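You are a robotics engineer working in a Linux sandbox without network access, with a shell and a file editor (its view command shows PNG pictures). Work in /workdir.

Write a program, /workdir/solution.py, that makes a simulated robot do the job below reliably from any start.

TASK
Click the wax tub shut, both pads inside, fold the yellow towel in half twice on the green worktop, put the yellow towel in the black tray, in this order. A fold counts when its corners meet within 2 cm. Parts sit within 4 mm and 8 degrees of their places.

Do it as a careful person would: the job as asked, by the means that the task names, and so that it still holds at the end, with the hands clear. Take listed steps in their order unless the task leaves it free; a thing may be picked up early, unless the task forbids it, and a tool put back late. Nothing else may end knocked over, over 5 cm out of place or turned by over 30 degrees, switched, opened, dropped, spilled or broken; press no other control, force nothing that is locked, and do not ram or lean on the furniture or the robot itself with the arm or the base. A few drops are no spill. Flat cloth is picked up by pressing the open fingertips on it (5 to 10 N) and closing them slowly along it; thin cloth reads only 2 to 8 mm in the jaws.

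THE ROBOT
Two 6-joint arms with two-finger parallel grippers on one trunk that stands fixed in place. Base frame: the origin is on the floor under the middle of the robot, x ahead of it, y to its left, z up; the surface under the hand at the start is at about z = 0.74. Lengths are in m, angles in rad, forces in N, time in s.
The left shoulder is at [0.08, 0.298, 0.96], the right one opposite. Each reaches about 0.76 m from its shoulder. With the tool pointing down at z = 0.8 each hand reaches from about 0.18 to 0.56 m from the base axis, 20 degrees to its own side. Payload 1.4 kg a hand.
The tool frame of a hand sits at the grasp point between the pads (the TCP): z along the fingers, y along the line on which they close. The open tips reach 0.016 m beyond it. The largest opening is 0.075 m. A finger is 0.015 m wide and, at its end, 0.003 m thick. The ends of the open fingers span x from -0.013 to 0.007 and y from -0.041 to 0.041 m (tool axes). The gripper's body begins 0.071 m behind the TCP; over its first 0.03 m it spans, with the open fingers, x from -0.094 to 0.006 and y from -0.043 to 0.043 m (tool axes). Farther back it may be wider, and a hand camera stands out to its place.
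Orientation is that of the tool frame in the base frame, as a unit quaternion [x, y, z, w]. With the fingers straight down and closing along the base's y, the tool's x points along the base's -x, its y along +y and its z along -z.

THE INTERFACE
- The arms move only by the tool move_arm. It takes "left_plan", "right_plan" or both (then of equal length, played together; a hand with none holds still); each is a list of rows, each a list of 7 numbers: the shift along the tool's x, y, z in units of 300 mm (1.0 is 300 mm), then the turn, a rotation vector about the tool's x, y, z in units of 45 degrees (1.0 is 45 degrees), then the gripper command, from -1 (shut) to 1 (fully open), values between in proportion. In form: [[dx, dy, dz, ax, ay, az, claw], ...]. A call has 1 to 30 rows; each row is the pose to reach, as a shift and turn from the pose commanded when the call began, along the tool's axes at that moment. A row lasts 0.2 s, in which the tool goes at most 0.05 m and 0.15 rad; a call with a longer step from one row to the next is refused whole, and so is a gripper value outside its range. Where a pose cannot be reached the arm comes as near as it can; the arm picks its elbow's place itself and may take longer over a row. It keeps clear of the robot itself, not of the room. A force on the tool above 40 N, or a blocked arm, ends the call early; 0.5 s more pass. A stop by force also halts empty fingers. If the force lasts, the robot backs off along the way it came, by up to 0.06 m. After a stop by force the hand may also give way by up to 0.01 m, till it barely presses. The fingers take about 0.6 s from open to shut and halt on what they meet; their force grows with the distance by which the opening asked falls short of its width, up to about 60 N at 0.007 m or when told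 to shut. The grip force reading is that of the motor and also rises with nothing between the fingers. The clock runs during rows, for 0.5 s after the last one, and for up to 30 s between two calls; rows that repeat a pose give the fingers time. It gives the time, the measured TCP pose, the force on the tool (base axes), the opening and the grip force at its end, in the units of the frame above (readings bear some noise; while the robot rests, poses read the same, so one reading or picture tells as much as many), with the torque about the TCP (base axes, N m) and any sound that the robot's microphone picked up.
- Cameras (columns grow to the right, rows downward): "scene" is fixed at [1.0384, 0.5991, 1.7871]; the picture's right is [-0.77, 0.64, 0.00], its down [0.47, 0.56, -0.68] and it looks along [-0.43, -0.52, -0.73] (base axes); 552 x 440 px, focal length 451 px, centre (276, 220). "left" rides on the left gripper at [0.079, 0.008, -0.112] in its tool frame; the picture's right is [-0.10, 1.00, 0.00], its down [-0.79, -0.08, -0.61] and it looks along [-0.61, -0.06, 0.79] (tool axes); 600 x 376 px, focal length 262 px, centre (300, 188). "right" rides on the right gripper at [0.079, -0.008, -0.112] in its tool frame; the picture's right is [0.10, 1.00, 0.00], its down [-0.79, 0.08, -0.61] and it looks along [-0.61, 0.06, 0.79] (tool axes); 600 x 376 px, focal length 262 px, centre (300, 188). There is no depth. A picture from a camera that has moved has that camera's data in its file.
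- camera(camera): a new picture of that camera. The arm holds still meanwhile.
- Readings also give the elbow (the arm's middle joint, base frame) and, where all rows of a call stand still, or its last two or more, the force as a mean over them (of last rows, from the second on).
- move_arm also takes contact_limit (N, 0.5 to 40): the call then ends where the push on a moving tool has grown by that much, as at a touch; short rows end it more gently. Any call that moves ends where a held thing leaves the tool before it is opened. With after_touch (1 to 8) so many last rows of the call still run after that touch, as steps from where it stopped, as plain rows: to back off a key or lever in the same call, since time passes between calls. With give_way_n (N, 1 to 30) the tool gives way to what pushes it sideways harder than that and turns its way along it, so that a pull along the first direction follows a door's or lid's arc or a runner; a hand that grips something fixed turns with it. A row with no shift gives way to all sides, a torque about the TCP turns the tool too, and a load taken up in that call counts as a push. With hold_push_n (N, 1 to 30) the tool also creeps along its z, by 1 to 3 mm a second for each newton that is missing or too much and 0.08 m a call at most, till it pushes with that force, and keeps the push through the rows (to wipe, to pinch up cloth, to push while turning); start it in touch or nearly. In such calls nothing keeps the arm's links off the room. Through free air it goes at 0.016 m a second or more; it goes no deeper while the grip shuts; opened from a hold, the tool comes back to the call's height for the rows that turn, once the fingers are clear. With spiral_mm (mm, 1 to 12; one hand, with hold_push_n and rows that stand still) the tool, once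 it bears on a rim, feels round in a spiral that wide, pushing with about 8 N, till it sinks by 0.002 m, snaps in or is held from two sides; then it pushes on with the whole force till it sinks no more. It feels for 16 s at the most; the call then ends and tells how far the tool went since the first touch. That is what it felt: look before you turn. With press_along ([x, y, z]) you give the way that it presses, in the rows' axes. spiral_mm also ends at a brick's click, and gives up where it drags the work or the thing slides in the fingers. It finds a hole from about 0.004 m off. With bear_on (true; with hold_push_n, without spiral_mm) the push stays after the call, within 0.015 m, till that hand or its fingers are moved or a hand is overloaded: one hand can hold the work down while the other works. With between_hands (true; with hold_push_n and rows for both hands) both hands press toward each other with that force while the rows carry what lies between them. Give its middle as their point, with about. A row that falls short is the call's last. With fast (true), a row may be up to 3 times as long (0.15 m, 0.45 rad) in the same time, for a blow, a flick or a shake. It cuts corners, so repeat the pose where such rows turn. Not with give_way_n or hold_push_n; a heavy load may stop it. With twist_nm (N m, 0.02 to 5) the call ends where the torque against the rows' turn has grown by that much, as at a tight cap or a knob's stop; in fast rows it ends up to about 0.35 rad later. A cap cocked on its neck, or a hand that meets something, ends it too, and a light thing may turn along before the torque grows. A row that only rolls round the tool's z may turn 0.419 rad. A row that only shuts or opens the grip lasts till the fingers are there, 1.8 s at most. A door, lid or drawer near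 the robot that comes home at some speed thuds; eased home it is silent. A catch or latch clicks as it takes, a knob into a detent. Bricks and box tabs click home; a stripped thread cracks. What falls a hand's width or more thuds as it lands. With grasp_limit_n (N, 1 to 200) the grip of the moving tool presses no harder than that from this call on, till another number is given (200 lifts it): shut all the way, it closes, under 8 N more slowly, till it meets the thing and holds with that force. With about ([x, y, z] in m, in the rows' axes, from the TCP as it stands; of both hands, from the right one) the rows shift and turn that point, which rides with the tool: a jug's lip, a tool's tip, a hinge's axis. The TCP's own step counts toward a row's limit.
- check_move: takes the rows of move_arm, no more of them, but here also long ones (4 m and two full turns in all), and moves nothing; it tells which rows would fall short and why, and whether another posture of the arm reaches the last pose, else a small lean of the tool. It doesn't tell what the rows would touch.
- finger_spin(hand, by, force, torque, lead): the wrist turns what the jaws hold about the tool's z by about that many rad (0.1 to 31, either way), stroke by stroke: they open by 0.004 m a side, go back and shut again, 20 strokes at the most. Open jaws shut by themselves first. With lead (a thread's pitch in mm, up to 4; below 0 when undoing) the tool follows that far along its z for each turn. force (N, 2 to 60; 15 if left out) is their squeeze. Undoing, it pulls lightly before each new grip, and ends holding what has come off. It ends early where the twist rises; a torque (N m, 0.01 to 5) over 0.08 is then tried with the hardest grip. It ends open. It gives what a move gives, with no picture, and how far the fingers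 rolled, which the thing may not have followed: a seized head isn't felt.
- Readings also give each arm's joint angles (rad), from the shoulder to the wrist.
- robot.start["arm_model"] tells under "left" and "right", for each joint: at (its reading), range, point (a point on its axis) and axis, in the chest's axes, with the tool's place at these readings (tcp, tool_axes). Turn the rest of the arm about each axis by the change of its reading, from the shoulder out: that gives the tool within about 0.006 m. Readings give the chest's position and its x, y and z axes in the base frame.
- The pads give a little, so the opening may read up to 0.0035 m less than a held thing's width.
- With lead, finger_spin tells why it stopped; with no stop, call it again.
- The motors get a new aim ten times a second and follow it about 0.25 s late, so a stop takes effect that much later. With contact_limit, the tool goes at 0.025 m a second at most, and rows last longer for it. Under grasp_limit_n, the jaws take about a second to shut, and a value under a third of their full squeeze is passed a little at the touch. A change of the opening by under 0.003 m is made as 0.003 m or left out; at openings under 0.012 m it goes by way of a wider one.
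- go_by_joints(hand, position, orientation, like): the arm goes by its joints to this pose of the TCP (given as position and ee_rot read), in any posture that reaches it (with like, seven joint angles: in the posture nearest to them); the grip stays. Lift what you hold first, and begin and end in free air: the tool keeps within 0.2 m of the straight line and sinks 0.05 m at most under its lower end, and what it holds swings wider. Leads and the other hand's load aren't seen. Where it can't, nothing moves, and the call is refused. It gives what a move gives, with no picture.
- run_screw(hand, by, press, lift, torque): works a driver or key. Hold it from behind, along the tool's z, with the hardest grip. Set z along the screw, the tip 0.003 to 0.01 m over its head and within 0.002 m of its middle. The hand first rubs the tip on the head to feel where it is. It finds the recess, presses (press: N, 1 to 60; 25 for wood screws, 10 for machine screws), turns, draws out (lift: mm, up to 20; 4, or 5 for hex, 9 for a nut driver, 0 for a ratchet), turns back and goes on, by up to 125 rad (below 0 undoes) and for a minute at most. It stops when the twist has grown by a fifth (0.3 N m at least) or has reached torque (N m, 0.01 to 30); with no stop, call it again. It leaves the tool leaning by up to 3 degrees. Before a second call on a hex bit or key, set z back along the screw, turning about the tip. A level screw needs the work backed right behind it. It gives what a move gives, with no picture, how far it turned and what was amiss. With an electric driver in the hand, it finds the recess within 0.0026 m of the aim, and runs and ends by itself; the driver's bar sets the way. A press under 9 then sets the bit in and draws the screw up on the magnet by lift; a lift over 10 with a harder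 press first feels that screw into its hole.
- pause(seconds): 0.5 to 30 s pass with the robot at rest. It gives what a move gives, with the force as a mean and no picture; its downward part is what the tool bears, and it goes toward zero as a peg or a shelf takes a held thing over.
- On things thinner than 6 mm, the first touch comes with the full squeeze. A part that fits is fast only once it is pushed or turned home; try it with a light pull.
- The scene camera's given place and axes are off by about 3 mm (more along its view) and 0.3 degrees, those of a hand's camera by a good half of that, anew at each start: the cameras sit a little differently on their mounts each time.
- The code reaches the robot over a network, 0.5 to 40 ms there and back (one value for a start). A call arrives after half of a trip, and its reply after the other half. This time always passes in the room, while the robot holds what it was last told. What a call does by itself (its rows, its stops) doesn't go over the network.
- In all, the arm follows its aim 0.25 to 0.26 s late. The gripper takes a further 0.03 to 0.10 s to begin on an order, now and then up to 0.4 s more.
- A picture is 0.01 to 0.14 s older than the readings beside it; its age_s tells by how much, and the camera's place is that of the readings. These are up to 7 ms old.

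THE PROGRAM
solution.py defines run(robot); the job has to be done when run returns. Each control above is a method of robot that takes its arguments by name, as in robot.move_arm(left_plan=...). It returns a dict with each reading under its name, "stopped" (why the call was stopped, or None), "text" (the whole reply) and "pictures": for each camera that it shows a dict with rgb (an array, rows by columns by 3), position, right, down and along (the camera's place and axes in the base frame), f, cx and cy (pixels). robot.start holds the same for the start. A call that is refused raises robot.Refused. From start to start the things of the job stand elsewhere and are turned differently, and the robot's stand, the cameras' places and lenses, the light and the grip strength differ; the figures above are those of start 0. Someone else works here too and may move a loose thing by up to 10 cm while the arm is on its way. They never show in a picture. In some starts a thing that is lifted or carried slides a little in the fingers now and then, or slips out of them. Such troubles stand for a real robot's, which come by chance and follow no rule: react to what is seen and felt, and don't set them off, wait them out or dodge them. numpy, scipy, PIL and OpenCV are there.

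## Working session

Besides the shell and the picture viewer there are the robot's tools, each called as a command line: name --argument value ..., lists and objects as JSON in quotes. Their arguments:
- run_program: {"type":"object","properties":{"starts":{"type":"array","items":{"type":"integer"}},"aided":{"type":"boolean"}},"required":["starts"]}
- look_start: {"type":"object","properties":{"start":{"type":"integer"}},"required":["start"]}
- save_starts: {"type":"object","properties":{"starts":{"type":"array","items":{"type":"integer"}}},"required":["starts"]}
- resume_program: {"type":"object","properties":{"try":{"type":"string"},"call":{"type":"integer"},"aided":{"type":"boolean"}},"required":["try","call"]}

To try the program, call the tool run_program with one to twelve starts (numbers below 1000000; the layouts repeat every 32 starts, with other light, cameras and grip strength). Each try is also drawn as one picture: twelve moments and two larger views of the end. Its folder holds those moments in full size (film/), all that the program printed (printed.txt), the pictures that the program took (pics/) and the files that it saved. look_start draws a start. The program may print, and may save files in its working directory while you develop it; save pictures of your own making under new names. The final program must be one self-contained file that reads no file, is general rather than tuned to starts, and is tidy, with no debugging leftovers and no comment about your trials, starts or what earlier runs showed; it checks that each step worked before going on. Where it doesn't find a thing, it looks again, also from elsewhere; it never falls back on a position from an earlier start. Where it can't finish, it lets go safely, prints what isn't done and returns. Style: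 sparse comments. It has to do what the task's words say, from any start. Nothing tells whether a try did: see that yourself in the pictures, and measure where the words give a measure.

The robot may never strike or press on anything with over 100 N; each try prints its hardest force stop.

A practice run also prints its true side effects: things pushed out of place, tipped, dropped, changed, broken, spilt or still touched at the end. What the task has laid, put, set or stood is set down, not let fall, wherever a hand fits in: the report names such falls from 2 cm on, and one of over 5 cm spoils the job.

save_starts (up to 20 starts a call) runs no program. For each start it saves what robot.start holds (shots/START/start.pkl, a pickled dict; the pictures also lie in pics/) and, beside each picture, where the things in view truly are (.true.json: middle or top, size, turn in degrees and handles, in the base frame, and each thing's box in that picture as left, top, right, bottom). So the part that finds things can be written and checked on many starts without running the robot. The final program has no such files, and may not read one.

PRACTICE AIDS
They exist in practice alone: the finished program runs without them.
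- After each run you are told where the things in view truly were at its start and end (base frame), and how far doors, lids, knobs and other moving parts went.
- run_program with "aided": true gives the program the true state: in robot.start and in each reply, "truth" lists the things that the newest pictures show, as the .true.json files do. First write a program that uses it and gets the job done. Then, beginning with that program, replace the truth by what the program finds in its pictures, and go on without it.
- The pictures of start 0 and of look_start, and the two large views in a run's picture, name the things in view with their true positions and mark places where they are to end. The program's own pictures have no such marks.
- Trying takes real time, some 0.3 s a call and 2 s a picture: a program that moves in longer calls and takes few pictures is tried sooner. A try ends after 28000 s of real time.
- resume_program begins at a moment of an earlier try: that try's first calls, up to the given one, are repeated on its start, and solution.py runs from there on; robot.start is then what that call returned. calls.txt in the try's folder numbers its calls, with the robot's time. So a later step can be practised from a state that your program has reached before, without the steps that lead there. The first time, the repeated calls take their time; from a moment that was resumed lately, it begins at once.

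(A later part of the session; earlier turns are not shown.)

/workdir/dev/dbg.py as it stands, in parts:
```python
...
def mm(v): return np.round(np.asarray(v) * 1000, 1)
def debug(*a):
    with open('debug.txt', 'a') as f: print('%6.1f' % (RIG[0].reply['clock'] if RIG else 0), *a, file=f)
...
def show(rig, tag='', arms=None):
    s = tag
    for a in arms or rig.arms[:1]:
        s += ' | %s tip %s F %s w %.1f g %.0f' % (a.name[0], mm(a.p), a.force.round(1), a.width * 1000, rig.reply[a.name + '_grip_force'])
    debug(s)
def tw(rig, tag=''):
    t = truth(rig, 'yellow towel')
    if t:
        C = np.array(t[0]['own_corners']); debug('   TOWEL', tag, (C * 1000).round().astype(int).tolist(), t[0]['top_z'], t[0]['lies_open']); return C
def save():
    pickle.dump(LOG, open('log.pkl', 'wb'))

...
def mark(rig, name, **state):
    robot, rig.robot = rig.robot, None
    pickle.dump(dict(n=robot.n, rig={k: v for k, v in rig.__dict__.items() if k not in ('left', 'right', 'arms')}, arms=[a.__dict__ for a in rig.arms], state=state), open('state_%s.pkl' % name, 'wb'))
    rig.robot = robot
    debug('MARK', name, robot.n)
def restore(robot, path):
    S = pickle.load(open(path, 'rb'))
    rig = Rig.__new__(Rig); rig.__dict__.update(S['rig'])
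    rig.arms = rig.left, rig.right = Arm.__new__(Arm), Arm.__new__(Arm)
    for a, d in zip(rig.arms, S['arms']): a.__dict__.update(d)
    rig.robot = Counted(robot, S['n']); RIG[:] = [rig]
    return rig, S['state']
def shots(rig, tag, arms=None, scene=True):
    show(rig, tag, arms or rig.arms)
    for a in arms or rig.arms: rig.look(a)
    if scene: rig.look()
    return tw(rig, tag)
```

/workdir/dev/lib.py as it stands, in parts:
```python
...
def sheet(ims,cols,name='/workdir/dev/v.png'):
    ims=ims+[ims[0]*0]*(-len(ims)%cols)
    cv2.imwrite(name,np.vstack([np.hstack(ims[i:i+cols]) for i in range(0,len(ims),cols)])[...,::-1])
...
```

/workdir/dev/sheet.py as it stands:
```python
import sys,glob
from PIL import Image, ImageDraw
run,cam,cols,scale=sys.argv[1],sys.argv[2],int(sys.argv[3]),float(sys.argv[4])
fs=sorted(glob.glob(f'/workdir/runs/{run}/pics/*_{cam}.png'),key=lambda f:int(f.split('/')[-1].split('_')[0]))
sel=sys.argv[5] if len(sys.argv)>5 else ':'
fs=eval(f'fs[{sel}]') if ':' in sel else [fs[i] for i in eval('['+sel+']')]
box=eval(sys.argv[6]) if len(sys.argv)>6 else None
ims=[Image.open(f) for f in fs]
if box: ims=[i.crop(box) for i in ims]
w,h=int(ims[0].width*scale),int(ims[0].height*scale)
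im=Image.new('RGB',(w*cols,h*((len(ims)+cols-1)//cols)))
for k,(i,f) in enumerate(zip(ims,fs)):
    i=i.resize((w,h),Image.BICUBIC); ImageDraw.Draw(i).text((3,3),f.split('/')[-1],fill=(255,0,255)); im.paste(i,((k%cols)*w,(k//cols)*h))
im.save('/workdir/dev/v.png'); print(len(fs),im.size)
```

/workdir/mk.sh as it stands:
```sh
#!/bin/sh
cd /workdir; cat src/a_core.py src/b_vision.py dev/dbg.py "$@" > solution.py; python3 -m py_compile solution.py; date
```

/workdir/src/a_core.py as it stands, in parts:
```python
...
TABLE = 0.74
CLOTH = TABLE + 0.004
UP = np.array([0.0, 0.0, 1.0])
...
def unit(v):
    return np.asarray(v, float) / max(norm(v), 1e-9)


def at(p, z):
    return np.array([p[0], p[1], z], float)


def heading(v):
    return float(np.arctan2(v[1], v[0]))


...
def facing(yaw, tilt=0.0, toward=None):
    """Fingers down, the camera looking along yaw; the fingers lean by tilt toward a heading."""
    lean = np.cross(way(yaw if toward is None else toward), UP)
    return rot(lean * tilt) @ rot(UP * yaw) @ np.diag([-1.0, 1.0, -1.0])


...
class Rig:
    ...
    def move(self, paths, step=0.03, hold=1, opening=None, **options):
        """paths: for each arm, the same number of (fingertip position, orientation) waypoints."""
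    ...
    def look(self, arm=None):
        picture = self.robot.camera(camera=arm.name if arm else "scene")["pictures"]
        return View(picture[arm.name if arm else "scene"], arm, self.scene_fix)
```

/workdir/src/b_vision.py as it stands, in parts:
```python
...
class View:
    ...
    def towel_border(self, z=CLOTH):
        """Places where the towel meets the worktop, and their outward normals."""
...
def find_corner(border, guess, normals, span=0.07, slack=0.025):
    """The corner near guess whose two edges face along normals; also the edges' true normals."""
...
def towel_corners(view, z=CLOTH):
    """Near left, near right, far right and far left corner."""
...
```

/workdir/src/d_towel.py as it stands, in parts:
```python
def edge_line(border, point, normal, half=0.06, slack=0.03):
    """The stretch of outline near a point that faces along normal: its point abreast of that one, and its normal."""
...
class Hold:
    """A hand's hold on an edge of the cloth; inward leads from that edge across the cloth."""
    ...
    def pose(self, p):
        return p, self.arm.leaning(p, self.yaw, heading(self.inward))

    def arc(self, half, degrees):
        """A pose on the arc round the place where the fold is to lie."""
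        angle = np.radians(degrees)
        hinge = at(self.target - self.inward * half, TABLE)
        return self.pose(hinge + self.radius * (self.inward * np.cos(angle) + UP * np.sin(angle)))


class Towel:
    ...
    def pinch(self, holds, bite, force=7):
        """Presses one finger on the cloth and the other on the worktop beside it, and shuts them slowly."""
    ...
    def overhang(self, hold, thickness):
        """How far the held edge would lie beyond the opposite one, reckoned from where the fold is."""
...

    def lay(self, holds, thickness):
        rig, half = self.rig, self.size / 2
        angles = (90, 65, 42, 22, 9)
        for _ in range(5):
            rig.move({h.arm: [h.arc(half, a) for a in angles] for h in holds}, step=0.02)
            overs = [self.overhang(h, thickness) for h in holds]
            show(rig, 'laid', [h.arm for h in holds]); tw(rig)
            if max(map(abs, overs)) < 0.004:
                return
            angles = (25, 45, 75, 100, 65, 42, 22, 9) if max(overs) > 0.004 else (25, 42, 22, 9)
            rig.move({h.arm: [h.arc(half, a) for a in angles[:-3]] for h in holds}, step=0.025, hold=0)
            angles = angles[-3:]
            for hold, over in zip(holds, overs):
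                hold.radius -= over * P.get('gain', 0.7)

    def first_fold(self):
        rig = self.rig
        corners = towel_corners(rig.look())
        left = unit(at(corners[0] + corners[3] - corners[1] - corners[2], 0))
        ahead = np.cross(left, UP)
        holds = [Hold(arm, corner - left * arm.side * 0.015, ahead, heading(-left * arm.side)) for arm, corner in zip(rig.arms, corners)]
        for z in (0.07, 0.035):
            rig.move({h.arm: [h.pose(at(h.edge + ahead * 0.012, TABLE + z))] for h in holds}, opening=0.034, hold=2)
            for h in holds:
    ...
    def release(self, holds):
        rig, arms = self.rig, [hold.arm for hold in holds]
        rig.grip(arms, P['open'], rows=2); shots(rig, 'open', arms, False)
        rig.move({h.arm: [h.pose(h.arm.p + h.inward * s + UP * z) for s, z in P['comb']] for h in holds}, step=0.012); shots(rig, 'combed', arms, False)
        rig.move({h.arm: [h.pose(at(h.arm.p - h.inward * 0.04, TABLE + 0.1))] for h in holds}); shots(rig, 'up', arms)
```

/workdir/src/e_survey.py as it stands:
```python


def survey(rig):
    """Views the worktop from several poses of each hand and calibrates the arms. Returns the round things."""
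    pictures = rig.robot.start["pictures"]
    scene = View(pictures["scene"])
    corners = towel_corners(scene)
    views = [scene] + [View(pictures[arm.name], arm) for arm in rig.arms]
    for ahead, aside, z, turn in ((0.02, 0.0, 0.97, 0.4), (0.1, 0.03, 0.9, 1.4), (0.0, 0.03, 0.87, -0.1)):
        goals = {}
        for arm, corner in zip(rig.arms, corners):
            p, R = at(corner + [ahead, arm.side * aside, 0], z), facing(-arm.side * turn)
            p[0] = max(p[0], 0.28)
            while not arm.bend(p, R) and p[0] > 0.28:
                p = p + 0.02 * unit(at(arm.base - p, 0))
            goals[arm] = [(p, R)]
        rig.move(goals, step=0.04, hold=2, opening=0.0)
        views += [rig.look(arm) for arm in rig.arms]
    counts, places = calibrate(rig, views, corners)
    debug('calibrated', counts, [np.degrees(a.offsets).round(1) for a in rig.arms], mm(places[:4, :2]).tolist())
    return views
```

run_program --starts '[2,0,20,28]' --aided true

```text
start 2: the program ran to its end; ended at 71 s after 65 calls; force stops 0; side effects: none; picture: runs/016_start2/film.png
truly, at the start (base frame, m): wax tub middle [0.426, 0.425, 0.772], turned 135.0 degrees; wax pad middle [0.539, 0.415, 0.748], turned 43.0 degrees; wax pad middle [0.638, 0.208, 0.748], turned -52.0 degrees; tub lid middle [0.418, 0.275, 0.747], turned 55.0 degrees; yellow towel middle [0.516, -0.048, 0.744], its own corners [[0.322, 0.102, 0.744], [0.357, -0.24, 0.743], [0.712, -0.206, 0.745], [0.673, 0.147, 0.744]], 98% lying open; green worktop top [0.602, -0.05, 0.74], turned -90.0 degrees; black tray top [0.46, -0.4, 0.744], turned -90.0 degrees
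truly, at the end (base frame, m): wax tub middle [0.426, 0.425, 0.772], turned 135.0 degrees; wax pad middle [0.539, 0.415, 0.748], turned 43.0 degrees; wax pad middle [0.638, 0.208, 0.748], turned -52.0 degrees; tub lid middle [0.418, 0.275, 0.747], turned 55.0 degrees; yellow towel middle [0.393, -0.056, 0.747], its own corners [[0.357, 0.117, 0.757], [0.372, -0.225, 0.755], [0.513, -0.225, 0.745], [0.473, 0.131, 0.744]], 53% lying open; green worktop top [0.602, -0.05, 0.74], turned -90.0 degrees; black tray top [0.46, -0.4, 0.744], turned -90.0 degrees; black tray middle [0.46, -0.4, 0.76], turned -90.0 degrees

start 0: the program ran to its end; ended at 62 s after 65 calls; force stops 0; side effects: none; picture: runs/016_start0/film.png
truly, at the start (base frame, m): wax tub middle [0.521, 0.421, 0.772], turned -122.0 degrees; wax pad middle [0.546, 0.19, 0.748], turned -23.0 degrees; wax pad middle [0.328, 0.356, 0.748], turned 1.0 degrees; tub lid middle [0.442, 0.222, 0.747], turned 128.0 degrees; yellow towel middle [0.498, -0.047, 0.744], its own corners [[0.304, 0.104, 0.744], [0.338, -0.238, 0.743], [0.693, -0.206, 0.745], [0.656, 0.147, 0.744]], 97% lying open; green worktop top [0.602, -0.05, 0.74], turned -90.0 degrees; black tray top [0.46, -0.4, 0.744], turned -90.0 degrees
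truly, at the end (base frame, m): wax tub middle [0.521, 0.421, 0.772], turned -122.0 degrees; wax pad middle [0.546, 0.19, 0.748], turned -23.0 degrees; wax pad middle [0.328, 0.356, 0.748], turned 1.0 degrees; tub lid middle [0.442, 0.222, 0.747], turned 128.0 degrees; yellow towel middle [0.416, -0.06, 0.746], its own corners [[0.489, 0.123, 0.748], [0.519, -0.226, 0.758], [0.514, -0.229, 0.744], [0.48, 0.126, 0.743]], 51% lying open; green worktop top [0.602, -0.05, 0.74], turned -90.0 degrees; black tray top [0.46, -0.4, 0.744], turned -90.0 degrees; black tray middle [0.46, -0.4, 0.76], turned -90.0 degrees

start 20: the program ran to its end; ended at 46 s after 48 calls; force stops 0; side effects: none; picture: runs/016_start20/film.png
truly, at the start (base frame, m): wax tub middle [0.353, 0.288, 0.772], turned -43.0 degrees; wax pad middle [0.306, 0.179, 0.748], turned -144.0 degrees; wax pad middle [0.528, 0.341, 0.748], turned 2.0 degrees; tub lid middle [0.339, 0.379, 0.747], turned -93.0 degrees; yellow towel middle [0.458, -0.028, 0.744], its own corners [[0.264, 0.123, 0.744], [0.298, -0.219, 0.743], [0.653, -0.187, 0.745], [0.616, 0.166, 0.744]], 97% lying open; green worktop top [0.552, -0.05, 0.74], turned -90.0 degrees; black tray top [0.41, -0.4, 0.744], turned -90.0 degrees; black tray middle [0.41, -0.4, 0.76], turned -90.0 degrees
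truly, at the end (base frame, m): wax tub middle [0.353, 0.288, 0.772], turned -43.0 degrees; wax pad middle [0.306, 0.179, 0.748], turned -144.0 degrees; wax pad middle [0.528, 0.341, 0.748], turned 2.0 degrees; tub lid middle [0.339, 0.379, 0.747], turned -93.0 degrees; yellow towel middle [0.412, -0.041, 0.746], its own corners [[0.48, 0.143, 0.752], [0.511, -0.212, 0.757], [0.514, -0.21, 0.745], [0.48, 0.146, 0.744]], 52% lying open; green worktop top [0.552, -0.05, 0.74], turned -90.0 degrees; black tray middle [0.41, -0.4, 0.76], turned -90.0 degrees

start 28: the program ran to its end; ended at 62 s after 64 calls; force stops 0; side effects: none; picture: runs/016_start28/film.png
truly, at the start (base frame, m): wax tub middle [0.417, 0.42, 0.772], turned 35.0 degrees; wax pad middle [0.484, 0.191, 0.748], turned 110.0 degrees; wax pad middle [0.418, 0.279, 0.748], turned -163.0 degrees; tub lid middle [0.345, 0.186, 0.747], turned -46.0 degrees; yellow towel middle [0.435, -0.071, 0.744], its own corners [[0.223, 0.053, 0.744], [0.301, -0.281, 0.743], [0.649, -0.204, 0.745], [0.566, 0.142, 0.744]], 98% lying open; green worktop top [0.552, -0.1, 0.74], turned -90.0 degrees; black tray top [0.41, -0.45, 0.744], turned -90.0 degrees
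truly, at the end (base frame, m): wax tub middle [0.417, 0.42, 0.772], turned 35.0 degrees; wax pad middle [0.484, 0.191, 0.748], turned 110.0 degrees; wax pad middle [0.418, 0.279, 0.748], turned -163.0 degrees; tub lid middle [0.345, 0.186, 0.747], turned -46.0 degrees; yellow towel middle [0.429, -0.073, 0.746], its own corners [[0.468, 0.121, 0.755], [0.557, -0.222, 0.758], [0.549, -0.226, 0.744], [0.466, 0.12, 0.744]], 51% lying open; green worktop top [0.552, -0.1, 0.74], turned -90.0 degrees; black tray top [0.41, -0.45, 0.744], turned -90.0 degrees; black tray middle [0.41, -0.45, 0.76], turned -90.0 degrees
```

```bash
cd /workdir; cat > dev/g.sh <<'E'
#!/bin/sh
# usage: g.sh RUN regex [width]
for d in /workdir/runs/$1_*; do echo == $(basename $d); grep -E "$2" $d/debug.txt | cut -c1-${3:-170}; tail -3 $d/printed.txt | cut -c1-200; done
E
chmod +x dev/g.sh; dev/g.sh 016 'STOP|overhang|far|TOWEL (lift|drag|open|combed|up| )|shut|laid|drag'
```

```text
== 016_start0
  16.0    TOWEL  [[304, 104, 744], [338, -238, 743], [693, -206, 745], [656, 147, 744]] 0.757 0.97
  31.1 shut | l tip [313.4  93.1 747.8] F [-0.8  0.   3.6] w 4.6 g 11 | r tip [ 344.3 -225.   739.1] F [-0.5  0.9  5. ] w 4.1 g 10
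  32.5    TOWEL lift [[315, 107, 768], [348, -236, 776], [675, -211, 745], [642, 145, 744]] 0.787 0.95
  35.0 drag | l tip [230.7  83.8 909.2] F [-0.1  0.3 -1.8] w 4.6 g 11 | r tip [ 260.7 -234.5  910. ] F [ 0.2 -1.  -2.5] w 3.8 g 9
  35.0    TOWEL drag [[230, 97, 903], [260, -244, 911], [514, -229, 745], [478, 125, 744]] 0.922 0.75
  36.8 far [499.4 110.5 744. ] [474.5 124.7 744. ]
  36.8 far [ 529.3 -207.8  744. ] [ 507.  -229.2  744. ]
  36.8    TOWEL  [[322, 107, 874], [351, -236, 880], [514, -229, 745], [478, 125, 744]] 0.891 0.55
  40.4 overhang left -6.5 radius 140.0 far [475.2 109.7 744. ] fold [302.5  94.  747. ] skew 3.3
  40.4 overhang right -3.2 radius 140.0 far [ 507.9 -214.   744. ] fold [ 336.9 -229.6  747. ] skew -5.9
  40.4 laid | l tip [436.8 104.7 763.3] F [-2.9  1.5  1. ] w 4.6 g 11 | r tip [ 464.7 -217.2  759.9] F [-3.6 -0.6  0.9] w 3.8 g 8
  40.4    TOWEL  [[438, 122, 758], [467, -228, 762], [514, -229, 745], [478, 126, 744]] 0.773 0.51
  43.7 overhang left -6.8 radius 144.5 far [476.8 109.9 744. ] fold [304.   94.1 747. ] skew 4.5
  43.7 overhang right -3.2 radius 142.2 far [ 509.  -213.9  744. ] fold [ 338.  -229.5  747. ] skew -5.0
  43.7 laid | l tip [437.8 107.2 762.8] F [-3.   0.9  0.9] w 4.6 g 11 | r tip [ 469.7 -215.4  761.4] F [-4.1 -0.1  0.7] w 3.8 g 9
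  43.7    TOWEL  [[438, 124, 758], [472, -226, 764], [514, -229, 745], [479, 126, 744]] 0.775 0.51
  47.1 overhang left -8.7 radius 149.3 far [476.9 109.9 744. ] fold [303.1  94.1 747. ] skew 2.7
  47.1 overhang right -2.2 radius 144.5 far [ 508.4 -214.   744. ] fold [ 337.9 -229.5  747. ] skew -1.7
  47.1 laid | l tip [444.7 106.4 764.8] F [-3.5  2.1  1.1] w 4.6 g 11 | r tip [ 471.8 -215.6  760.4] F [-3.8 -1.1  2.2] w 3.8 g 8
  47.1    TOWEL  [[445, 123, 759], [474, -227, 763], [514, -229, 745], [479, 126, 744]] 0.774 0.5
  50.4 overhang left 4.9 radius 155.3 far [477.9 110.  744. ] fold [310.9  94.8 747. ] skew -2.5
  50.4 overhang right 10.6 radius 146.0 far [ 508.7 -213.9  744. ] fold [ 344.6 -228.9  747. ] skew 3.5
  50.4 laid | l tip [449.9 107.9 764.2] F [-4.   0.9  1.2] w 4.6 g 12 | r tip [ 473.8 -215.2  761.4] F [-4.6 -0.4  1. ] w 3.8 g 8
  50.4    TOWEL  [[450, 124, 759], [476, -226, 764], [514, -229, 745], [481, 126, 744]] 0.775 0.49
  56.6 overhang left -7.1 radius 151.9 far [477.3 109.9 744. ] fold [304.3  94.2 747. ] skew -0.1
  56.6 overhang right -1.5 radius 138.6 far [ 507.9 -214.   744. ] fold [ 337.7 -229.5  747. ] skew 0.3
  56.6 laid | l tip [446.9 107.4 763.4] F [-3.9  1.9  0.6] w 4.9 g 11 | r tip [ 467.8 -215.6  760.8] F [-3.7  0.2  0. ] w 3.8 g 8
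  56.6    TOWEL  [[447, 124, 758], [470, -227, 763], [514, -229, 745], [480, 125, 744]] 0.774 0.5
  58.7    TOWEL open [[489, 123, 748], [519, -226, 757], [514, -229, 744], [480, 126, 743]] 0.757 0.51
  60.4    TOWEL combed [[489, 123, 748], [519, -226, 758], [514, -229, 744], [480, 126, 743]] 0.758 0.51
  61.7    TOWEL up [[489, 123, 748], [519, -226, 758], [514, -229, 744], [480, 126, 743]] 0.758 0.51
== 016_start2
  16.3    TOWEL  [[322, 102, 744], [357, -240, 743], [712, -206, 745], [673, 147, 744]] 0.757 0.98
  36.1 shut | l tip [335.2  87.5 748.4] F [0.1 0.  5.2] w 3.8 g 50 | r tip [ 363.2 -229.6  742.2] F [-0.6  0.3  3.5] w 6.9 g 19
  37.5    TOWEL lift [[340, 98, 772], [366, -237, 772], [695, -213, 745], [664, 144, 744]] 0.783 0.95
  40.0 drag | l tip [229.2  78.1 909.8] F [ 1.   0.3 -2.3] w 3.8 g 50 | r tip [ 264.5 -240.8  908.9] F [-0.2 -1.  -2.5] w 4.4 g 6
  40.0    TOWEL drag [[230, 89, 908], [263, -247, 907], [514, -225, 745], [474, 130, 744]] 0.919 0.73
  41.8 far [497.6 107.1 744. ] [470.8 128.5 744. ]
  41.8 far [ 532.9 -211.7  744. ] [ 512.9 -228.5  744. ]
  41.8    TOWEL  [[324, 99, 878], [355, -237, 877], [514, -225, 745], [474, 130, 744]] 0.888 0.55
  45.5 overhang left -3.5 radius 140.0 far [472.6 113.6 744. ] fold [301.9  93.3 747. ] skew -0.1
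  45.5 overhang right -7.7 radius 140.0 far [ 512.2 -213.5  744. ] fold [ 339.4 -234.   747. ] skew -1.2
  45.5 laid | l tip [436.1 105.8 760.9] F [-3.3  0.8  0.9] w 3.6 g 50 | r tip [ 469.  -214.7  761.1] F [-4.4 -0.4  1.1] w 4.4 g 5
  45.5    TOWEL  [[439, 116, 761], [470, -223, 759], [514, -225, 745], [473, 130, 744]] 0.772 0.51
  48.8 overhang left -6.0 radius 142.5 far [472.6 113.6 744. ] fold [300.6  93.1 747. ] skew 1.4
  48.8 overhang right -0.5 radius 145.4 far [ 511.9 -213.5  744. ] fold [ 342.7 -233.6  747. ] skew 2.7
  48.8 laid | l tip [437.1 106.9 761.1] F [-3.7  1.8  0.3] w 3.6 g 50 | r tip [ 474.8 -213.   761. ] F [-3.4 -0.1  0.8] w 4.4 g 6
  48.8    TOWEL  [[440, 116, 761], [475, -222, 759], [514, -225, 745], [473, 130, 744]] 0.773 0.5
  52.3 overhang left -7.4 radius 146.7 far [472.8 113.6 744. ] fold [300.2  93.  747. ] skew 2.5
  52.3 overhang right 1.2 radius 145.8 far [ 512.1 -213.5  744. ] fold [ 343.8 -233.5  747. ] skew 3.5
  52.3 laid | l tip [440.2 107.6 760.8] F [-4.   1.9  0.2] w 3.6 g 50 | r tip [ 476.  -214.2  760.7] F [-3.9  1.   0.8] w 4.4 g 6
  52.3    TOWEL  [[443, 117, 761], [477, -223, 758], [514, -225, 745], [473, 130, 744]] 0.771 0.5
  55.8 overhang left -9.1 radius 151.9 far [472.2 113.5 744. ] fold [298.7  92.9 747. ] skew -0.9
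  55.8 overhang right 11.1 radius 144.9 far [ 512.2 -213.5  744. ] fold [ 348.7 -232.9  747. ] skew 3.5
  55.8 laid | l tip [446.9 107.4 762.8] F [-3.8  1.7  0.9] w 3.6 g 50 | r tip [ 475.  -214.5  761.1] F [-3.9 -0.1  0.7] w 4.4 g 6
  55.8    TOWEL  [[450, 116, 762], [476, -224, 759], [514, -225, 744], [473, 130, 744]] 0.771 0.48
  62.0 overhang left -1.9 radius 158.3 far [472.1 113.5 744. ] fold [302.2  93.3 747. ] skew -1.8
  62.0 overhang right 8.1 radius 137.2 far [ 511.8 -213.5  744. ] fold [ 346.8 -233.2  747. ] skew 2.9
  62.0 laid | l tip [450.7 108.5 762.5] F [-4.4  0.7  0.7] w 3.6 g 50 | r tip [ 468.4 -216.3  759.8] F [-3.1 -0.2  0.5] w 4.4 g 6
  62.0    TOWEL  [[454, 117, 762], [470, -225, 758], [513, -225, 744], [473, 130, 744]] 0.769 0.48
  67.1    TOWEL open [[357, 117, 757], [372, -225, 755], [513, -225, 745], [473, 131, 744]] 0.768 0.53
  69.0    TOWEL combed [[357, 117, 757], [372, -225, 755], [513, -225, 745], [473, 131, 744]] 0.768 0.53
  70.4    TOWEL up [[357, 117, 757], [372, -225, 755], [513, -225, 745], [473, 131, 744]] 0.768 0.53
== 016_start20
  16.1    TOWEL  [[264, 123, 744], [298, -219, 743], [653, -187, 745], [616, 166, 744]] 0.757 0.97
  31.8 shut | l tip [279.7 113.2 748. ] F [-0.6 -0.7  3.9] w 5.2 g 10 | r tip [ 313.7 -203.4  741.6] F [-0.4  0.1  4.2] w 5.0 g 13
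  33.1    TOWEL lift [[281, 124, 767], [319, -215, 775], [645, -190, 745], [608, 167, 744]] 0.789 0.96
  35.5 drag | l tip [229.2 109.3 909.2] F [-0.1  0.4 -2.4] w 5.2 g 10 | r tip [ 261.7 -211.6  909.9] F [ 0.4 -1.2 -1.6] w 4.9 g 12
  35.5    TOWEL drag [[227, 118, 903], [262, -223, 910], [515, -210, 745], [481, 146, 744]] 0.924 0.77
  37.2 far [497.9 136.4 744. ] [477.7 146.2 744. ]
  37.2 far [ 530.3 -184.5  744. ] [ 511.4 -210.5  744. ]
  37.2    TOWEL  [[319, 129, 872], [354, -215, 879], [514, -210, 745], [480, 146, 744]] 0.892 0.56
  40.9 overhang left -2.7 radius 140.0 far [477.6 131.1 744. ] fold [306.9 115.1 747. ] skew 1.0
  40.9 overhang right -0.6 radius 140.0 far [ 512.4 -195.4  744. ] fold [ 342.7 -211.3  747. ] skew -0.5
  40.9 laid | l tip [440.4 125.6 762.3] F [-3.2  1.4  0.4] w 5.2 g 10 | r tip [ 468.2 -201.1  760.3] F [-3.3 -0.7  0.4] w 4.9 g 12
  40.9    TOWEL  [[440, 136, 757], [470, -214, 761], [514, -210, 745], [480, 146, 744]] 0.775 0.52
  42.3    TOWEL open [[453, 132, 786], [470, -199, 786], [514, -210, 745], [480, 146, 744]] 0.786 0.52
  43.9    TOWEL combed [[480, 143, 752], [511, -212, 757], [514, -210, 745], [480, 146, 744]] 0.757 0.52
  45.6    TOWEL up [[480, 143, 752], [511, -212, 757], [514, -210, 745], [480, 146, 744]] 0.757 0.52
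== 016_start28
  16.7    TOWEL  [[223, 53, 744], [301, -281, 743], [649, -204, 745], [566, 142, 744]] 0.757 0.98
  31.0 shut | l tip [233.5  46.8 745.9] F [0.1 0.  4. ] w 4.1 g 17 | r tip [ 306.4 -268.3  742.9] F [0.5 0.4 3. ] w 4.1 g 7
  32.4    TOWEL lift [[234, 60, 770], [310, -278, 773], [627, -211, 745], [551, 137, 744]] 0.784 0.94
  34.6 drag | l tip [228.   43.1 909.2] F [-0.2  0.2 -0.8] w 4.1 g 17 | r tip [ 301.9 -269.7  909.3] F [-0.1 -0.3 -2.4] w 4.1 g 6
  34.6    TOWEL drag [[226, 56, 905], [302, -279, 907], [550, -226, 745], [466, 120, 744]] 0.919 0.74
  36.4 far [490.8 105.1 744. ] [462.1 121.1 744. ]
  36.4 far [ 564.7 -207.8  744. ] [ 547.8 -228.6  744. ]
  36.4    TOWEL  [[317, 77, 875], [394, -258, 876], [550, -226, 745], [466, 120, 744]] 0.888 0.55
  40.2 overhang left -6.7 radius 140.0 far [466.8 106.8 744. ] fold [298.3  65.3 747. ] skew 1.1
  40.2 overhang right -7.5 radius 140.0 far [ 545.5 -213.7  744. ] fold [ 376.6 -255.3  747. ] skew -6.7
  40.2 laid | l tip [427.4  92.8 762.4] F [-4.9  2.2  1.5] w 3.9 g 16 | r tip [ 504.1 -222.1  760.4] F [-4.4 -0.3  0.9] w 4.1 g 6
  40.2    TOWEL  [[425, 107, 759], [506, -233, 759], [550, -226, 745], [466, 120, 744]] 0.772 0.51
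  43.6 overhang left -7.8 radius 144.7 far [467.1 106.9 744. ] fold [298.2  65.3 747. ] skew 1.4
  43.6 overhang right -7.0 radius 145.3 far [ 546.1 -213.6  744. ] fold [ 377.4 -255.1  747. ] skew -6.9
  43.6 laid | l tip [432.   94.2 762. ] F [-3.5  1.1  0.8] w 3.9 g 17 | r tip [ 507.9 -220.9  760.1] F [-4.8 -1.2  1.5] w 4.1 g 6
  43.6    TOWEL  [[430, 108, 758], [510, -232, 759], [550, -226, 745], [466, 120, 744]] 0.772 0.51
  47.0 overhang left -2.4 radius 150.1 far [467.3 106.9 744. ] fold [300.9  66.  747. ] skew -1.2
  47.0 overhang right -5.1 radius 150.2 far [ 545.8 -213.7  744. ] fold [ 378.1 -254.9  747. ] skew -2.5
  47.0 laid | l tip [438.   95.9 762.1] F [-4.3  1.8  0.8] w 3.9 g 16 | r tip [ 513.1 -219.5  760.7] F [-4.3 -0.6  0.9] w 4.1 g 6
  47.0    TOWEL  [[436, 110, 759], [515, -231, 759], [550, -226, 745], [466, 120, 744]] 0.772 0.5
  50.5 overhang left 22.1 radius 151.8 far [466.6 106.7 744. ] fold [312.1  68.7 747. ] skew -3.8
  50.5 overhang right 18.2 radius 153.8 far [ 545.5 -213.7  744. ] fold [ 389.2 -252.2  747. ] skew 3.2
  50.5 laid | l tip [440.   96.7 763. ] F [-4.1  1.1  0. ] w 3.9 g 17 | r tip [ 518.2 -218.   761.2] F [-3.7 -0.9  1. ] w 4.1 g 6
  50.5    TOWEL  [[438, 111, 760], [520, -230, 759], [549, -226, 744], [466, 120, 744]] 0.773 0.48
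  56.8 overhang left -7.9 radius 136.3 far [466.8 106.8 744. ] fold [297.7  65.2 747. ] skew 2.5
  56.8 overhang right 0.9 radius 141.0 far [ 545.3 -213.8  744. ] fold [ 380.5 -254.3  747. ] skew 1.5
  56.8 laid | l tip [425.7  94.2 761.6] F [-4.3  1.7  1.5] w 3.9 g 16 | r tip [ 505.7 -221.1  760.9] F [-4.3  0.4  1.7] w 4.1 g 6
  56.8    TOWEL  [[424, 108, 758], [508, -232, 759], [549, -226, 745], [466, 120, 744]] 0.772 0.5
  59.0    TOWEL open [[433, 103, 789], [480, -238, 755], [549, -226, 745], [466, 120, 744]] 0.789 0.5
  60.4    TOWEL combed [[468, 121, 755], [557, -222, 758], [549, -226, 744], [466, 120, 744]] 0.758 0.51
  61.6    TOWEL up [[468, 121, 755], [557, -222, 758], [549, -226, 744], [466, 120, 744]] 0.758 0.51
```

```bash
cd /workdir && cat > dev/two.py <<'E'
import sys,subprocess
from PIL import Image
ims=[]
for a in sys.argv[1:]:
    subprocess.run('python3 /workdir/dev/sheet.py '+a,shell=True); ims.append(Image.open('/workdir/dev/v.png').copy())
c=Image.new('RGB',(max(i.width for i in ims),sum(i.height for i in ims))); y=0
for i in ims: c.paste(i,(0,y)); y+=i.height
c.save('/workdir/dev/v.png')
E
python3 dev/two.py "016_start2 left 3 0.8 '-5,-4,-3' '(0,0,500,260)'" "016_start2 right 3 0.8 '-5,-4,-3' '(100,0,600,260)'" "016_start28 left 3 0.8 '-5,-4,-3' '(0,0,500,260)'"  "016_start28 right 3 0.8 '-5,-3,-1' '(100,0,600,260)'"; grep -E "closing|open|pressed|TEXT" runs/016_start2/debug.txt | cut -c1-220; tail -12 runs/016_start2/calls.txt
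```

```text
3 (1200, 208)
3 (1200, 208)
3 (1200, 208)
3 (1200, 208)
  23.2 pressed | l tip [328.6  85.9 748. ] F [-0.4 -1.2  9.5] w 34.0 g 0 | r tip [ 359.3 -229.1  741.7] F [0.1 0.3 9.3] w 34.0 g 0
  23.2    TOWEL pressed [[321, 102, 744], [357, -240, 743], [712, -206, 745], [673, 147, 744]] 0.756 0.98
  35.2 closing | l tip [333.7  86.7 747.9] F [ 0.5 -0.4  9.5] w 3.8 g 50 | r tip [ 362.4 -228.5  741.3] F [ 0.8  0.5 10.1] w 7.8 g 22
  67.1 open | l tip [363.1 100.3 879.8] F [-0.2  0.4  0.4] w 34.9 g 0 | r tip [ 390.7 -227.   861.7] F [0.1 0.3 0.5] w 35.5 g 0
  67.1    TOWEL open [[357, 117, 757], [372, -225, 755], [513, -225, 745], [473, 131, 744]] 0.768 0.53
54 62.0 s camera
55 65.8 s move_arm
56 67.1 s move_arm
57 67.2 s camera
58 67.2 s camera
59 69.0 s move_arm
60 69.0 s camera
61 69.1 s camera
62 70.4 s move_arm
63 70.4 s camera
64 70.5 s camera
65 70.5 s camera
```

View /workdir/dev/v.png

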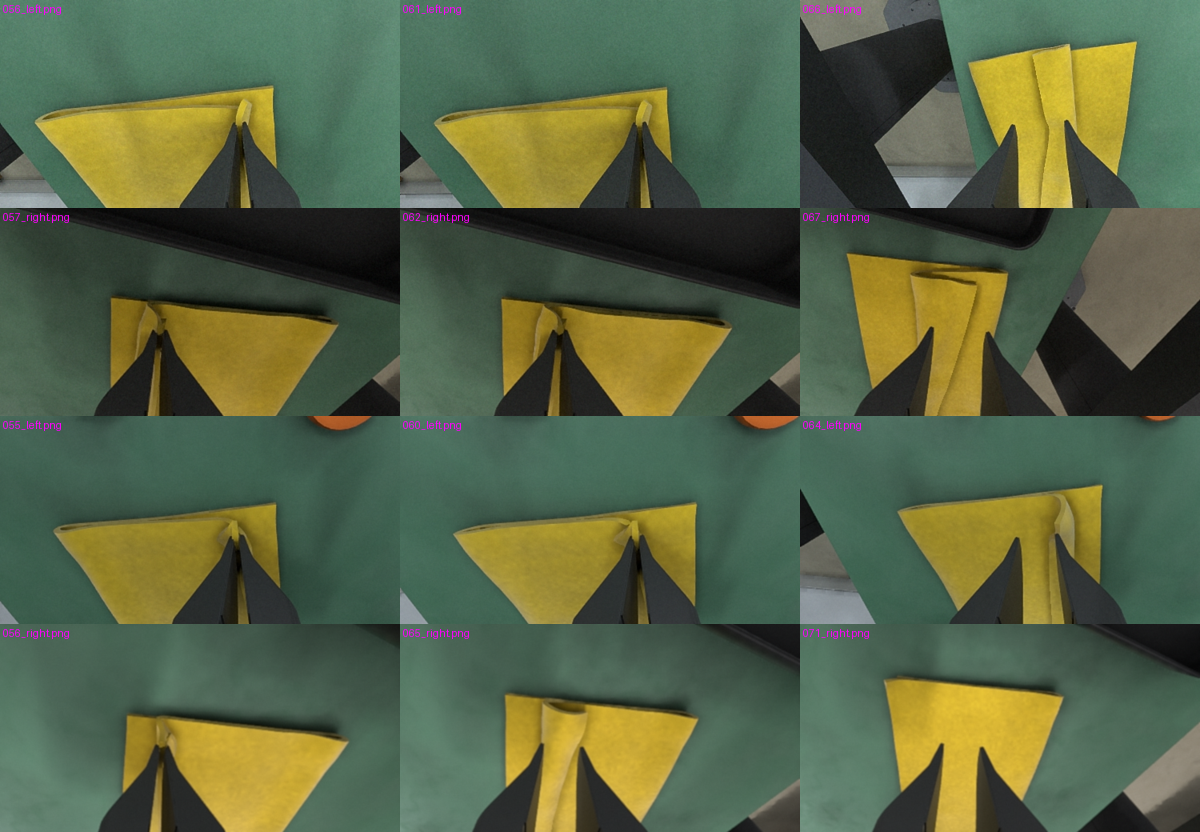

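```bash
cd /workdir && python3 - <<'E'
s=open('src/d_towel.py').read()
a=s.index("    def lay(self"); b=s.index("    def first_fold")
s=s[:a]+'''    def lay(self, holds, thickness):
        rig, half = self.rig, self.size / 2
        overs = [0.0]
        for turn in range(P.get('lays', 4)):
            if turn:
                back = (25, 45, 75, 100, 65) if max(overs) > 0.006 else (25,)
                rig.move({h.arm: [h.arc(half, a) for a in back] for h in holds}, step=0.025, hold=0)
                for hold, over in zip(holds, overs):
                    hold.radius -= over * 0.7
            rig.move({h.arm: [h.arc(half, a) for a in (90, 65, 42, 22, P.get('low', 9))[2 * (turn > 0):]] for h in holds}, step=0.02)
            overs = [self.overhang(h, thickness) + 0.003 for h in holds]
            show(rig, 'laid', [h.arm for h in holds]); tw(rig)
            if max(map(abs, overs)) < 0.007:
                return

'''+s[b:]
s+='''
    def second_fold(self):
        rig, arm = self.rig, self.rig.left
        rig.move({rig.right: [(np.array([0.3, -0.4, 0.92]), facing(0))], arm: [(np.array([0.32, 0.25, 0.92]), facing(0))]})
        corners = towel_corners(rig.look())
        debug(mm(corners).tolist())
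        left = unit(at(corners[0] + corners[3] - corners[1] - corners[2], 0))
        ahead = np.cross(left, UP)
        along = self.size * P['along']
        hold = Hold(arm, corners[0] + ahead * along, -left, heading(ahead))
        hold.radius = P['radius']
        for z in (0.09, 0.045):
            rig.move({arm: [hold.pose(at(hold.edge - left * 0.015, TABLE + z))]}, opening=P['bite2'] + 0.006, hold=2)
            border = rig.look(arm).towel_border(TABLE + 0.006)
            spine = edge_line(border, hold.edge - ahead * along - left * 0.04, -ahead)
            edge = edge_line(border, hold.edge, left, 0.05)
            debug('edge', mm(hold.edge), spine, edge)
            if spine:
                hold.edge = hold.edge + ahead * ((spine[0] - hold.edge) @ ahead + along)
            if edge:
                hold.edge = hold.edge + left * ((edge[0] - hold.edge) @ left)
        self.pinch([hold], P['bite2'], P.get('force', 7))
        rig.look()
        goal = hold.edge + left * (max(P['right'], corners[1:3, 1].mean()) + 0.265 - hold.edge[1])
        rig.move({arm: [hold.pose(at(goal, TABLE + 0.16))]}, step=0.02); shots(rig, 'drag', [arm])
        hold.target = at(goal - left * 0.26, CLOTH)
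        rig.move({arm: [hold.arc(self.size / 2, 100)]}, step=0.02)
        found = find_corner(rig.look(arm).towel_border(TABLE + 0.006), hold.target - ahead * along, [-left, -ahead], 0.12, 0.05)
        debug('far', mm(hold.target), found)
        ahead = unit(np.cross(UP, found[1][0]) - found[1][1])
        hold.target, hold.inward, hold.yaw = found[0] + ahead * along, np.cross(ahead, UP), heading(ahead)
        self.lay([hold], 0.009); rig.look()
        mark(rig, 'down2', holds=[{k: v for k, v in hold.__dict__.items() if k != 'arm'}])
        self.release([hold])
'''
open('src/d_towel.py','w').write(s)
E
cat > dev/f3.py <<'E'

P = dict(bite2=0.038, along=0.25, right=-0.12, radius=0.13, open=0.05, comb=[(0.06, 0.005)], lays=1, low=11)
def run(robot):
    rig, _ = restore(robot, '/workdir/runs/016_start20/state_folded.pkl')
    try:
        Towel(rig).second_fold()
        mark(rig, 'folded2')
    finally:
        save()
E
./mk.sh src/d_towel.py src/e_survey.py dev/f3.py; grep MARK runs/016_start20/debug.txt
```

```text
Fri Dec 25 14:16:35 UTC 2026
  40.9 MARK down 38
  45.6 MARK folded 48
```

resume_program --try "016_start20" --call 48 --aided true

```text
start 20: the program crashed; ended at 70 s after 21 calls; force stops 0; side effects: wax towel is still touched; picture: runs/017_start20/film.png
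truly, at the start (base frame, m): wax tub middle [0.353, 0.288, 0.772], turned -43.0 degrees; wax pad middle [0.306, 0.179, 0.748], turned -144.0 degrees; wax pad middle [0.528, 0.341, 0.748], turned 2.0 degrees; tub lid middle [0.339, 0.379, 0.747], turned -93.0 degrees; yellow towel middle [0.458, -0.028, 0.744], its own corners [[0.264, 0.123, 0.744], [0.298, -0.219, 0.743], [0.653, -0.187, 0.745], [0.616, 0.166, 0.744]], 97% lying open; green worktop top [0.552, -0.05, 0.74], turned -90.0 degrees; black tray top [0.41, -0.4, 0.744], turned -90.0 degrees; black tray middle [0.41, -0.4, 0.76], turned -90.0 degrees
truly, at the end (base frame, m): wax tub middle [0.353, 0.288, 0.772], turned -43.0 degrees; wax pad middle [0.306, 0.179, 0.748], turned -144.0 degrees; wax pad middle [0.528, 0.341, 0.748], turned 2.0 degrees; tub lid middle [0.339, 0.379, 0.747], turned -93.0 degrees; yellow towel middle [0.4, 0.029, 0.776], its own corners [[0.475, 0.116, 0.861], [0.496, -0.104, 0.757], [0.5, -0.106, 0.745], [0.471, 0.123, 0.857]], 32% lying open; green worktop top [0.552, -0.05, 0.74], turned -90.0 degrees; black tray top [0.41, -0.4, 0.744], turned -90.0 degrees; black tray middle [0.41, -0.4, 0.76], turned -90.0 degrees
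Traceback (most recent call last):
  File "solution.py", line 861, in run
    Towel(rig).second_fold()
    ~~~~~~~~~~~~~~~~~~~~~~^^
  File "solution.py", line 830, in second_fold
    ahead = unit(np.cross(UP, found[1][0]) - found[1][1])
                              ~~~~~^^^
TypeError: 'NoneType' object is not subscriptable
```

```bash
cd /workdir && cut -c1-250 runs/017_start20/debug.txt; python3 dev/two.py "017_start20 left 3 0.65 '-7:'" "017_start20 scene 3 1.4 '-3:' '(120,120,400,320)'"
```

```text
  49.2 [[299.1, 129.9, 744.0], [332.1, -233.2, 744.0], [511.9, -215.3, 744.0], [477.4, 147.7, 744.0]]
  51.4 edge [387.7 138.1 744. ] None (array([0.3877, 0.1382, 0.744 ]), array([-0.0744,  0.9972,  0.    ]))
  52.7 edge [387.7 138.2 744. ] None (array([0.3877, 0.1387, 0.744 ]), array([-0.0803,  0.9968,  0.    ]))
  54.8 settled | l tip [387.7 123.  759.1] F [-1.1  0.8  0.2] w 43.7 g 0
  57.5 pressed | l tip [388.7 122.5 748.2] F [0.3 0.6 8. ] w 43.6 g 0
  57.5    TOWEL pressed [[479, 143, 752], [511, -212, 757], [514, -210, 745], [479, 146, 744]] 0.757 0.52
  64.4 closing | l tip [389.3 117.3 747.8] F [ 0.3 -0.7  9.6] w 8.6 g 27
  65.3 shut | l tip [389.1 116.3 748.3] F [ 0.3 -0.3  4.5] w 8.5 g 27
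  66.6 lift | l tip [389.3 115.8 772.3] F [-0.6  0.3 -2.5] w 8.0 g 24
  66.6    TOWEL lift [[471, 151, 771], [507, -198, 757], [511, -200, 745], [466, 154, 756]] 0.787 0.48
  68.8 drag | l tip [386.4 141.5 896.6] F [-0.8 -1.  -2.1] w 8.0 g 24
  68.8    TOWEL drag [[462, 181, 896], [496, -104, 757], [500, -106, 745], [456, 188, 891]] 0.912 0.39
  70.4 far [ 411.1 -113.9  744. ] None
6 (1170, 488)
3 (1176, 280)
```

View /workdir/dev/v.png

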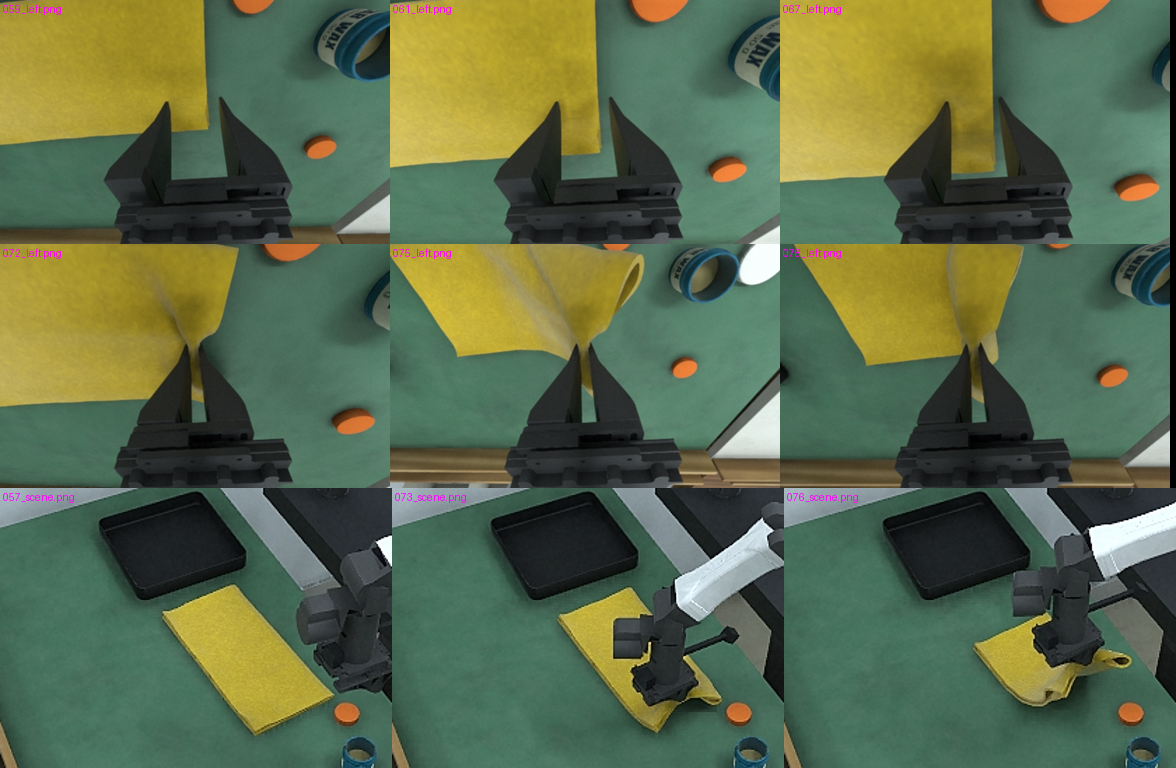

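```bash
cd /workdir && python3 - <<'E'
s=open('src/d_towel.py').read()
a=s.index("        hold = Hold(arm, corners[0] + ahead * along"); b=s.index("        self.pinch([hold]")
s=s[:a]+'''        hold = Hold(arm, corners[3] - ahead * along, -left, heading(ahead))
        hold.radius = P['radius']
        for z in (0.09, 0.05):
            rig.move({arm: [hold.pose(at(hold.edge - left * 0.015, TABLE + z))]}, opening=P['bite2'] + 0.006, hold=2)
            border = rig.look(arm).towel_border(TABLE + 0.006)
            rim = edge_line(border, hold.edge + ahead * along - left * 0.09, ahead)
            edge = edge_line(border, hold.edge, left, 0.05)
            debug('edge', mm(hold.edge), rim, edge)
            if rim:
                hold.edge = hold.edge + ahead * ((rim[0] - hold.edge) @ ahead - along)
            if edge:
                hold.edge = hold.edge + left * ((edge[0] - hold.edge) @ left)
'''+s[b:]
a=s.index("        found = find_corner(rig.look(arm).towel_border(TABLE + 0.006)"); b=s.index("        self.lay([hold]")
s=s[:a]+'''        found = find_corner(rig.look(arm).towel_border(TABLE + 0.006), hold.target + ahead * along, [-left, ahead], 0.12, 0.05)
        debug('far', mm(hold.target), found); tw(rig)
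        ahead = np.cross(UP, found[1][0])
        hold.target, hold.inward, hold.yaw = found[0] - ahead * along, np.cross(ahead, UP), heading(ahead)
'''+s[b:]
open('src/d_towel.py','w').write(s)
E
./mk.sh src/d_towel.py src/e_survey.py dev/f3.py
```

```text
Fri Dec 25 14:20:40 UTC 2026
```

resume_program --try "016_start20" --call 48 --aided true

```text
start 20: the program ran to its end; ended at 83 s after 30 calls; force stops 0; side effects: none; picture: runs/018_start20/film.png
truly, at the start (base frame, m): wax tub middle [0.353, 0.288, 0.772], turned -43.0 degrees; wax pad middle [0.306, 0.179, 0.748], turned -144.0 degrees; wax pad middle [0.528, 0.341, 0.748], turned 2.0 degrees; tub lid middle [0.339, 0.379, 0.747], turned -93.0 degrees; yellow towel middle [0.458, -0.028, 0.744], its own corners [[0.264, 0.123, 0.744], [0.298, -0.219, 0.743], [0.653, -0.187, 0.745], [0.616, 0.166, 0.744]], 97% lying open; green worktop top [0.552, -0.05, 0.74], turned -90.0 degrees; black tray top [0.41, -0.4, 0.744], turned -90.0 degrees; black tray middle [0.41, -0.4, 0.76], turned -90.0 degrees
truly, at the end (base frame, m): wax tub middle [0.353, 0.288, 0.772], turned -43.0 degrees; wax pad middle [0.306, 0.179, 0.748], turned -144.0 degrees; wax pad middle [0.528, 0.341, 0.748], turned 2.0 degrees; tub lid middle [0.339, 0.379, 0.747], turned -93.0 degrees; yellow towel middle [0.425, -0.069, 0.752], its own corners [[0.517, -0.149, 0.759], [0.515, -0.153, 0.753], [0.516, -0.152, 0.745], [0.518, -0.134, 0.763]], 26% lying open; green worktop top [0.552, -0.05, 0.74], turned -90.0 degrees; black tray top [0.41, -0.4, 0.744], turned -90.0 degrees; black tray middle [0.41, -0.4, 0.76], turned -90.0 degrees
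```

```bash
cd /workdir && cut -c1-200 runs/018_start20/debug.txt; python3 dev/two.py "018_start20 left 3 0.65 '-6:'" "018_start20 scene 3 1.4 '-3:' '(120,120,400,320)'"
```

```text
  49.3 [[299.1, 129.9, 744.0], [332.1, -233.2, 744.0], [511.8, -215.4, 744.0], [477.3, 147.9, 744.0]]
  51.5 edge [388.7 139.7 744. ] (array([0.4924, 0.059 , 0.744 ]), array([0.9978, 0.0658, 0.    ])) (array([0.3888, 0.1383, 0.744 ]), array([-0.0773,  0.997 ,  0.    ]))
  52.8 edge [395.6 138.9 744. ] (array([0.4938, 0.0577, 0.744 ]), array([0.9981, 0.0619, 0.    ])) (array([0.3956, 0.1386, 0.744 ]), array([-0.0802,  0.9968,  0.    ]))
  54.2 settled | l tip [396.8 122.8 760.5] F [ 0.7 -0.7  1.3] w 43.7 g 0
  56.8 pressed | l tip [395.7 123.7 748.4] F [0.2 0.5 8.7] w 43.6 g 0
  56.8    TOWEL pressed [[480, 143, 752], [511, -212, 757], [514, -210, 745], [480, 146, 744]] 0.757 0.52
  64.0 closing | l tip [396.  118.2 747.9] F [ 0.6 -0.8  9.9] w 8.4 g 28
  64.9 shut | l tip [396.1 117.2 748.5] F [ 1.2 -0.3  4.6] w 8.3 g 28
  66.2 lift | l tip [395.2 117.5 772.3] F [-0.8  0.3 -1.7] w 8.2 g 28
  66.2    TOWEL lift [[472, 147, 777], [510, -203, 757], [513, -202, 745], [468, 151, 765]] 0.786 0.49
  68.4 drag | l tip [395.2 141.1 897.4] F [ 0.3 -0.3 -2.5] w 8.2 g 27
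  68.4    TOWEL drag [[469, 173, 906], [508, -112, 757], [511, -111, 745], [463, 178, 903]] 0.912 0.39
  69.9 far [ 420.3 -113.9  744. ] (array([ 0.5154, -0.1172,  0.746 ]), [array([ 0.1022, -0.9948,  0.    ]), array([0.9936, 0.1133, 0.    ])])
  69.9    TOWEL  [[478, 110, 872], [508, -112, 757], [511, -111, 745], [472, 118, 870]] 0.88 0.33
  73.3 overhang left -28.4 radius 130.0 far [ 426.7 -124.5  749. ] fold [408.3  55.  752. ] skew 2.0
  73.3 laid | l tip [422.9 -69.2 769.4] F [ 4.4 -3.1  1.3] w 8.0 g 26
  73.3    TOWEL  [[499, -43, 784], [509, -111, 756], [511, -111, 745], [491, -34, 778]] 0.795 0.26
  73.3 MARK down2 71
  79.3 open | l tip [424.5 -72.2 769.6] F [-0.6  0.   0.5] w 50.5 g 0
  79.3    TOWEL open [[508, -102, 769], [506, -109, 755], [507, -108, 745], [508, -90, 767]] 0.776 0.26
  81.3 combed | l tip [ 429.7 -124.6  773.7] F [-6.   4.9  2. ] w 49.6 g 0
  81.3    TOWEL combed [[517, -149, 759], [515, -153, 753], [516, -152, 745], [518, -134, 763]] 0.772 0.26
  83.0 up | l tip [426.1 -86.7 840.6] F [-3.6  0.8 -1.9] w 49.4 g 0
  83.0    TOWEL up [[517, -149, 759], [515, -153, 753], [516, -152, 745], [518, -134, 763]] 0.772 0.26
  83.0 MARK folded2 78
6 (1170, 488)
3 (1176, 280)
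```

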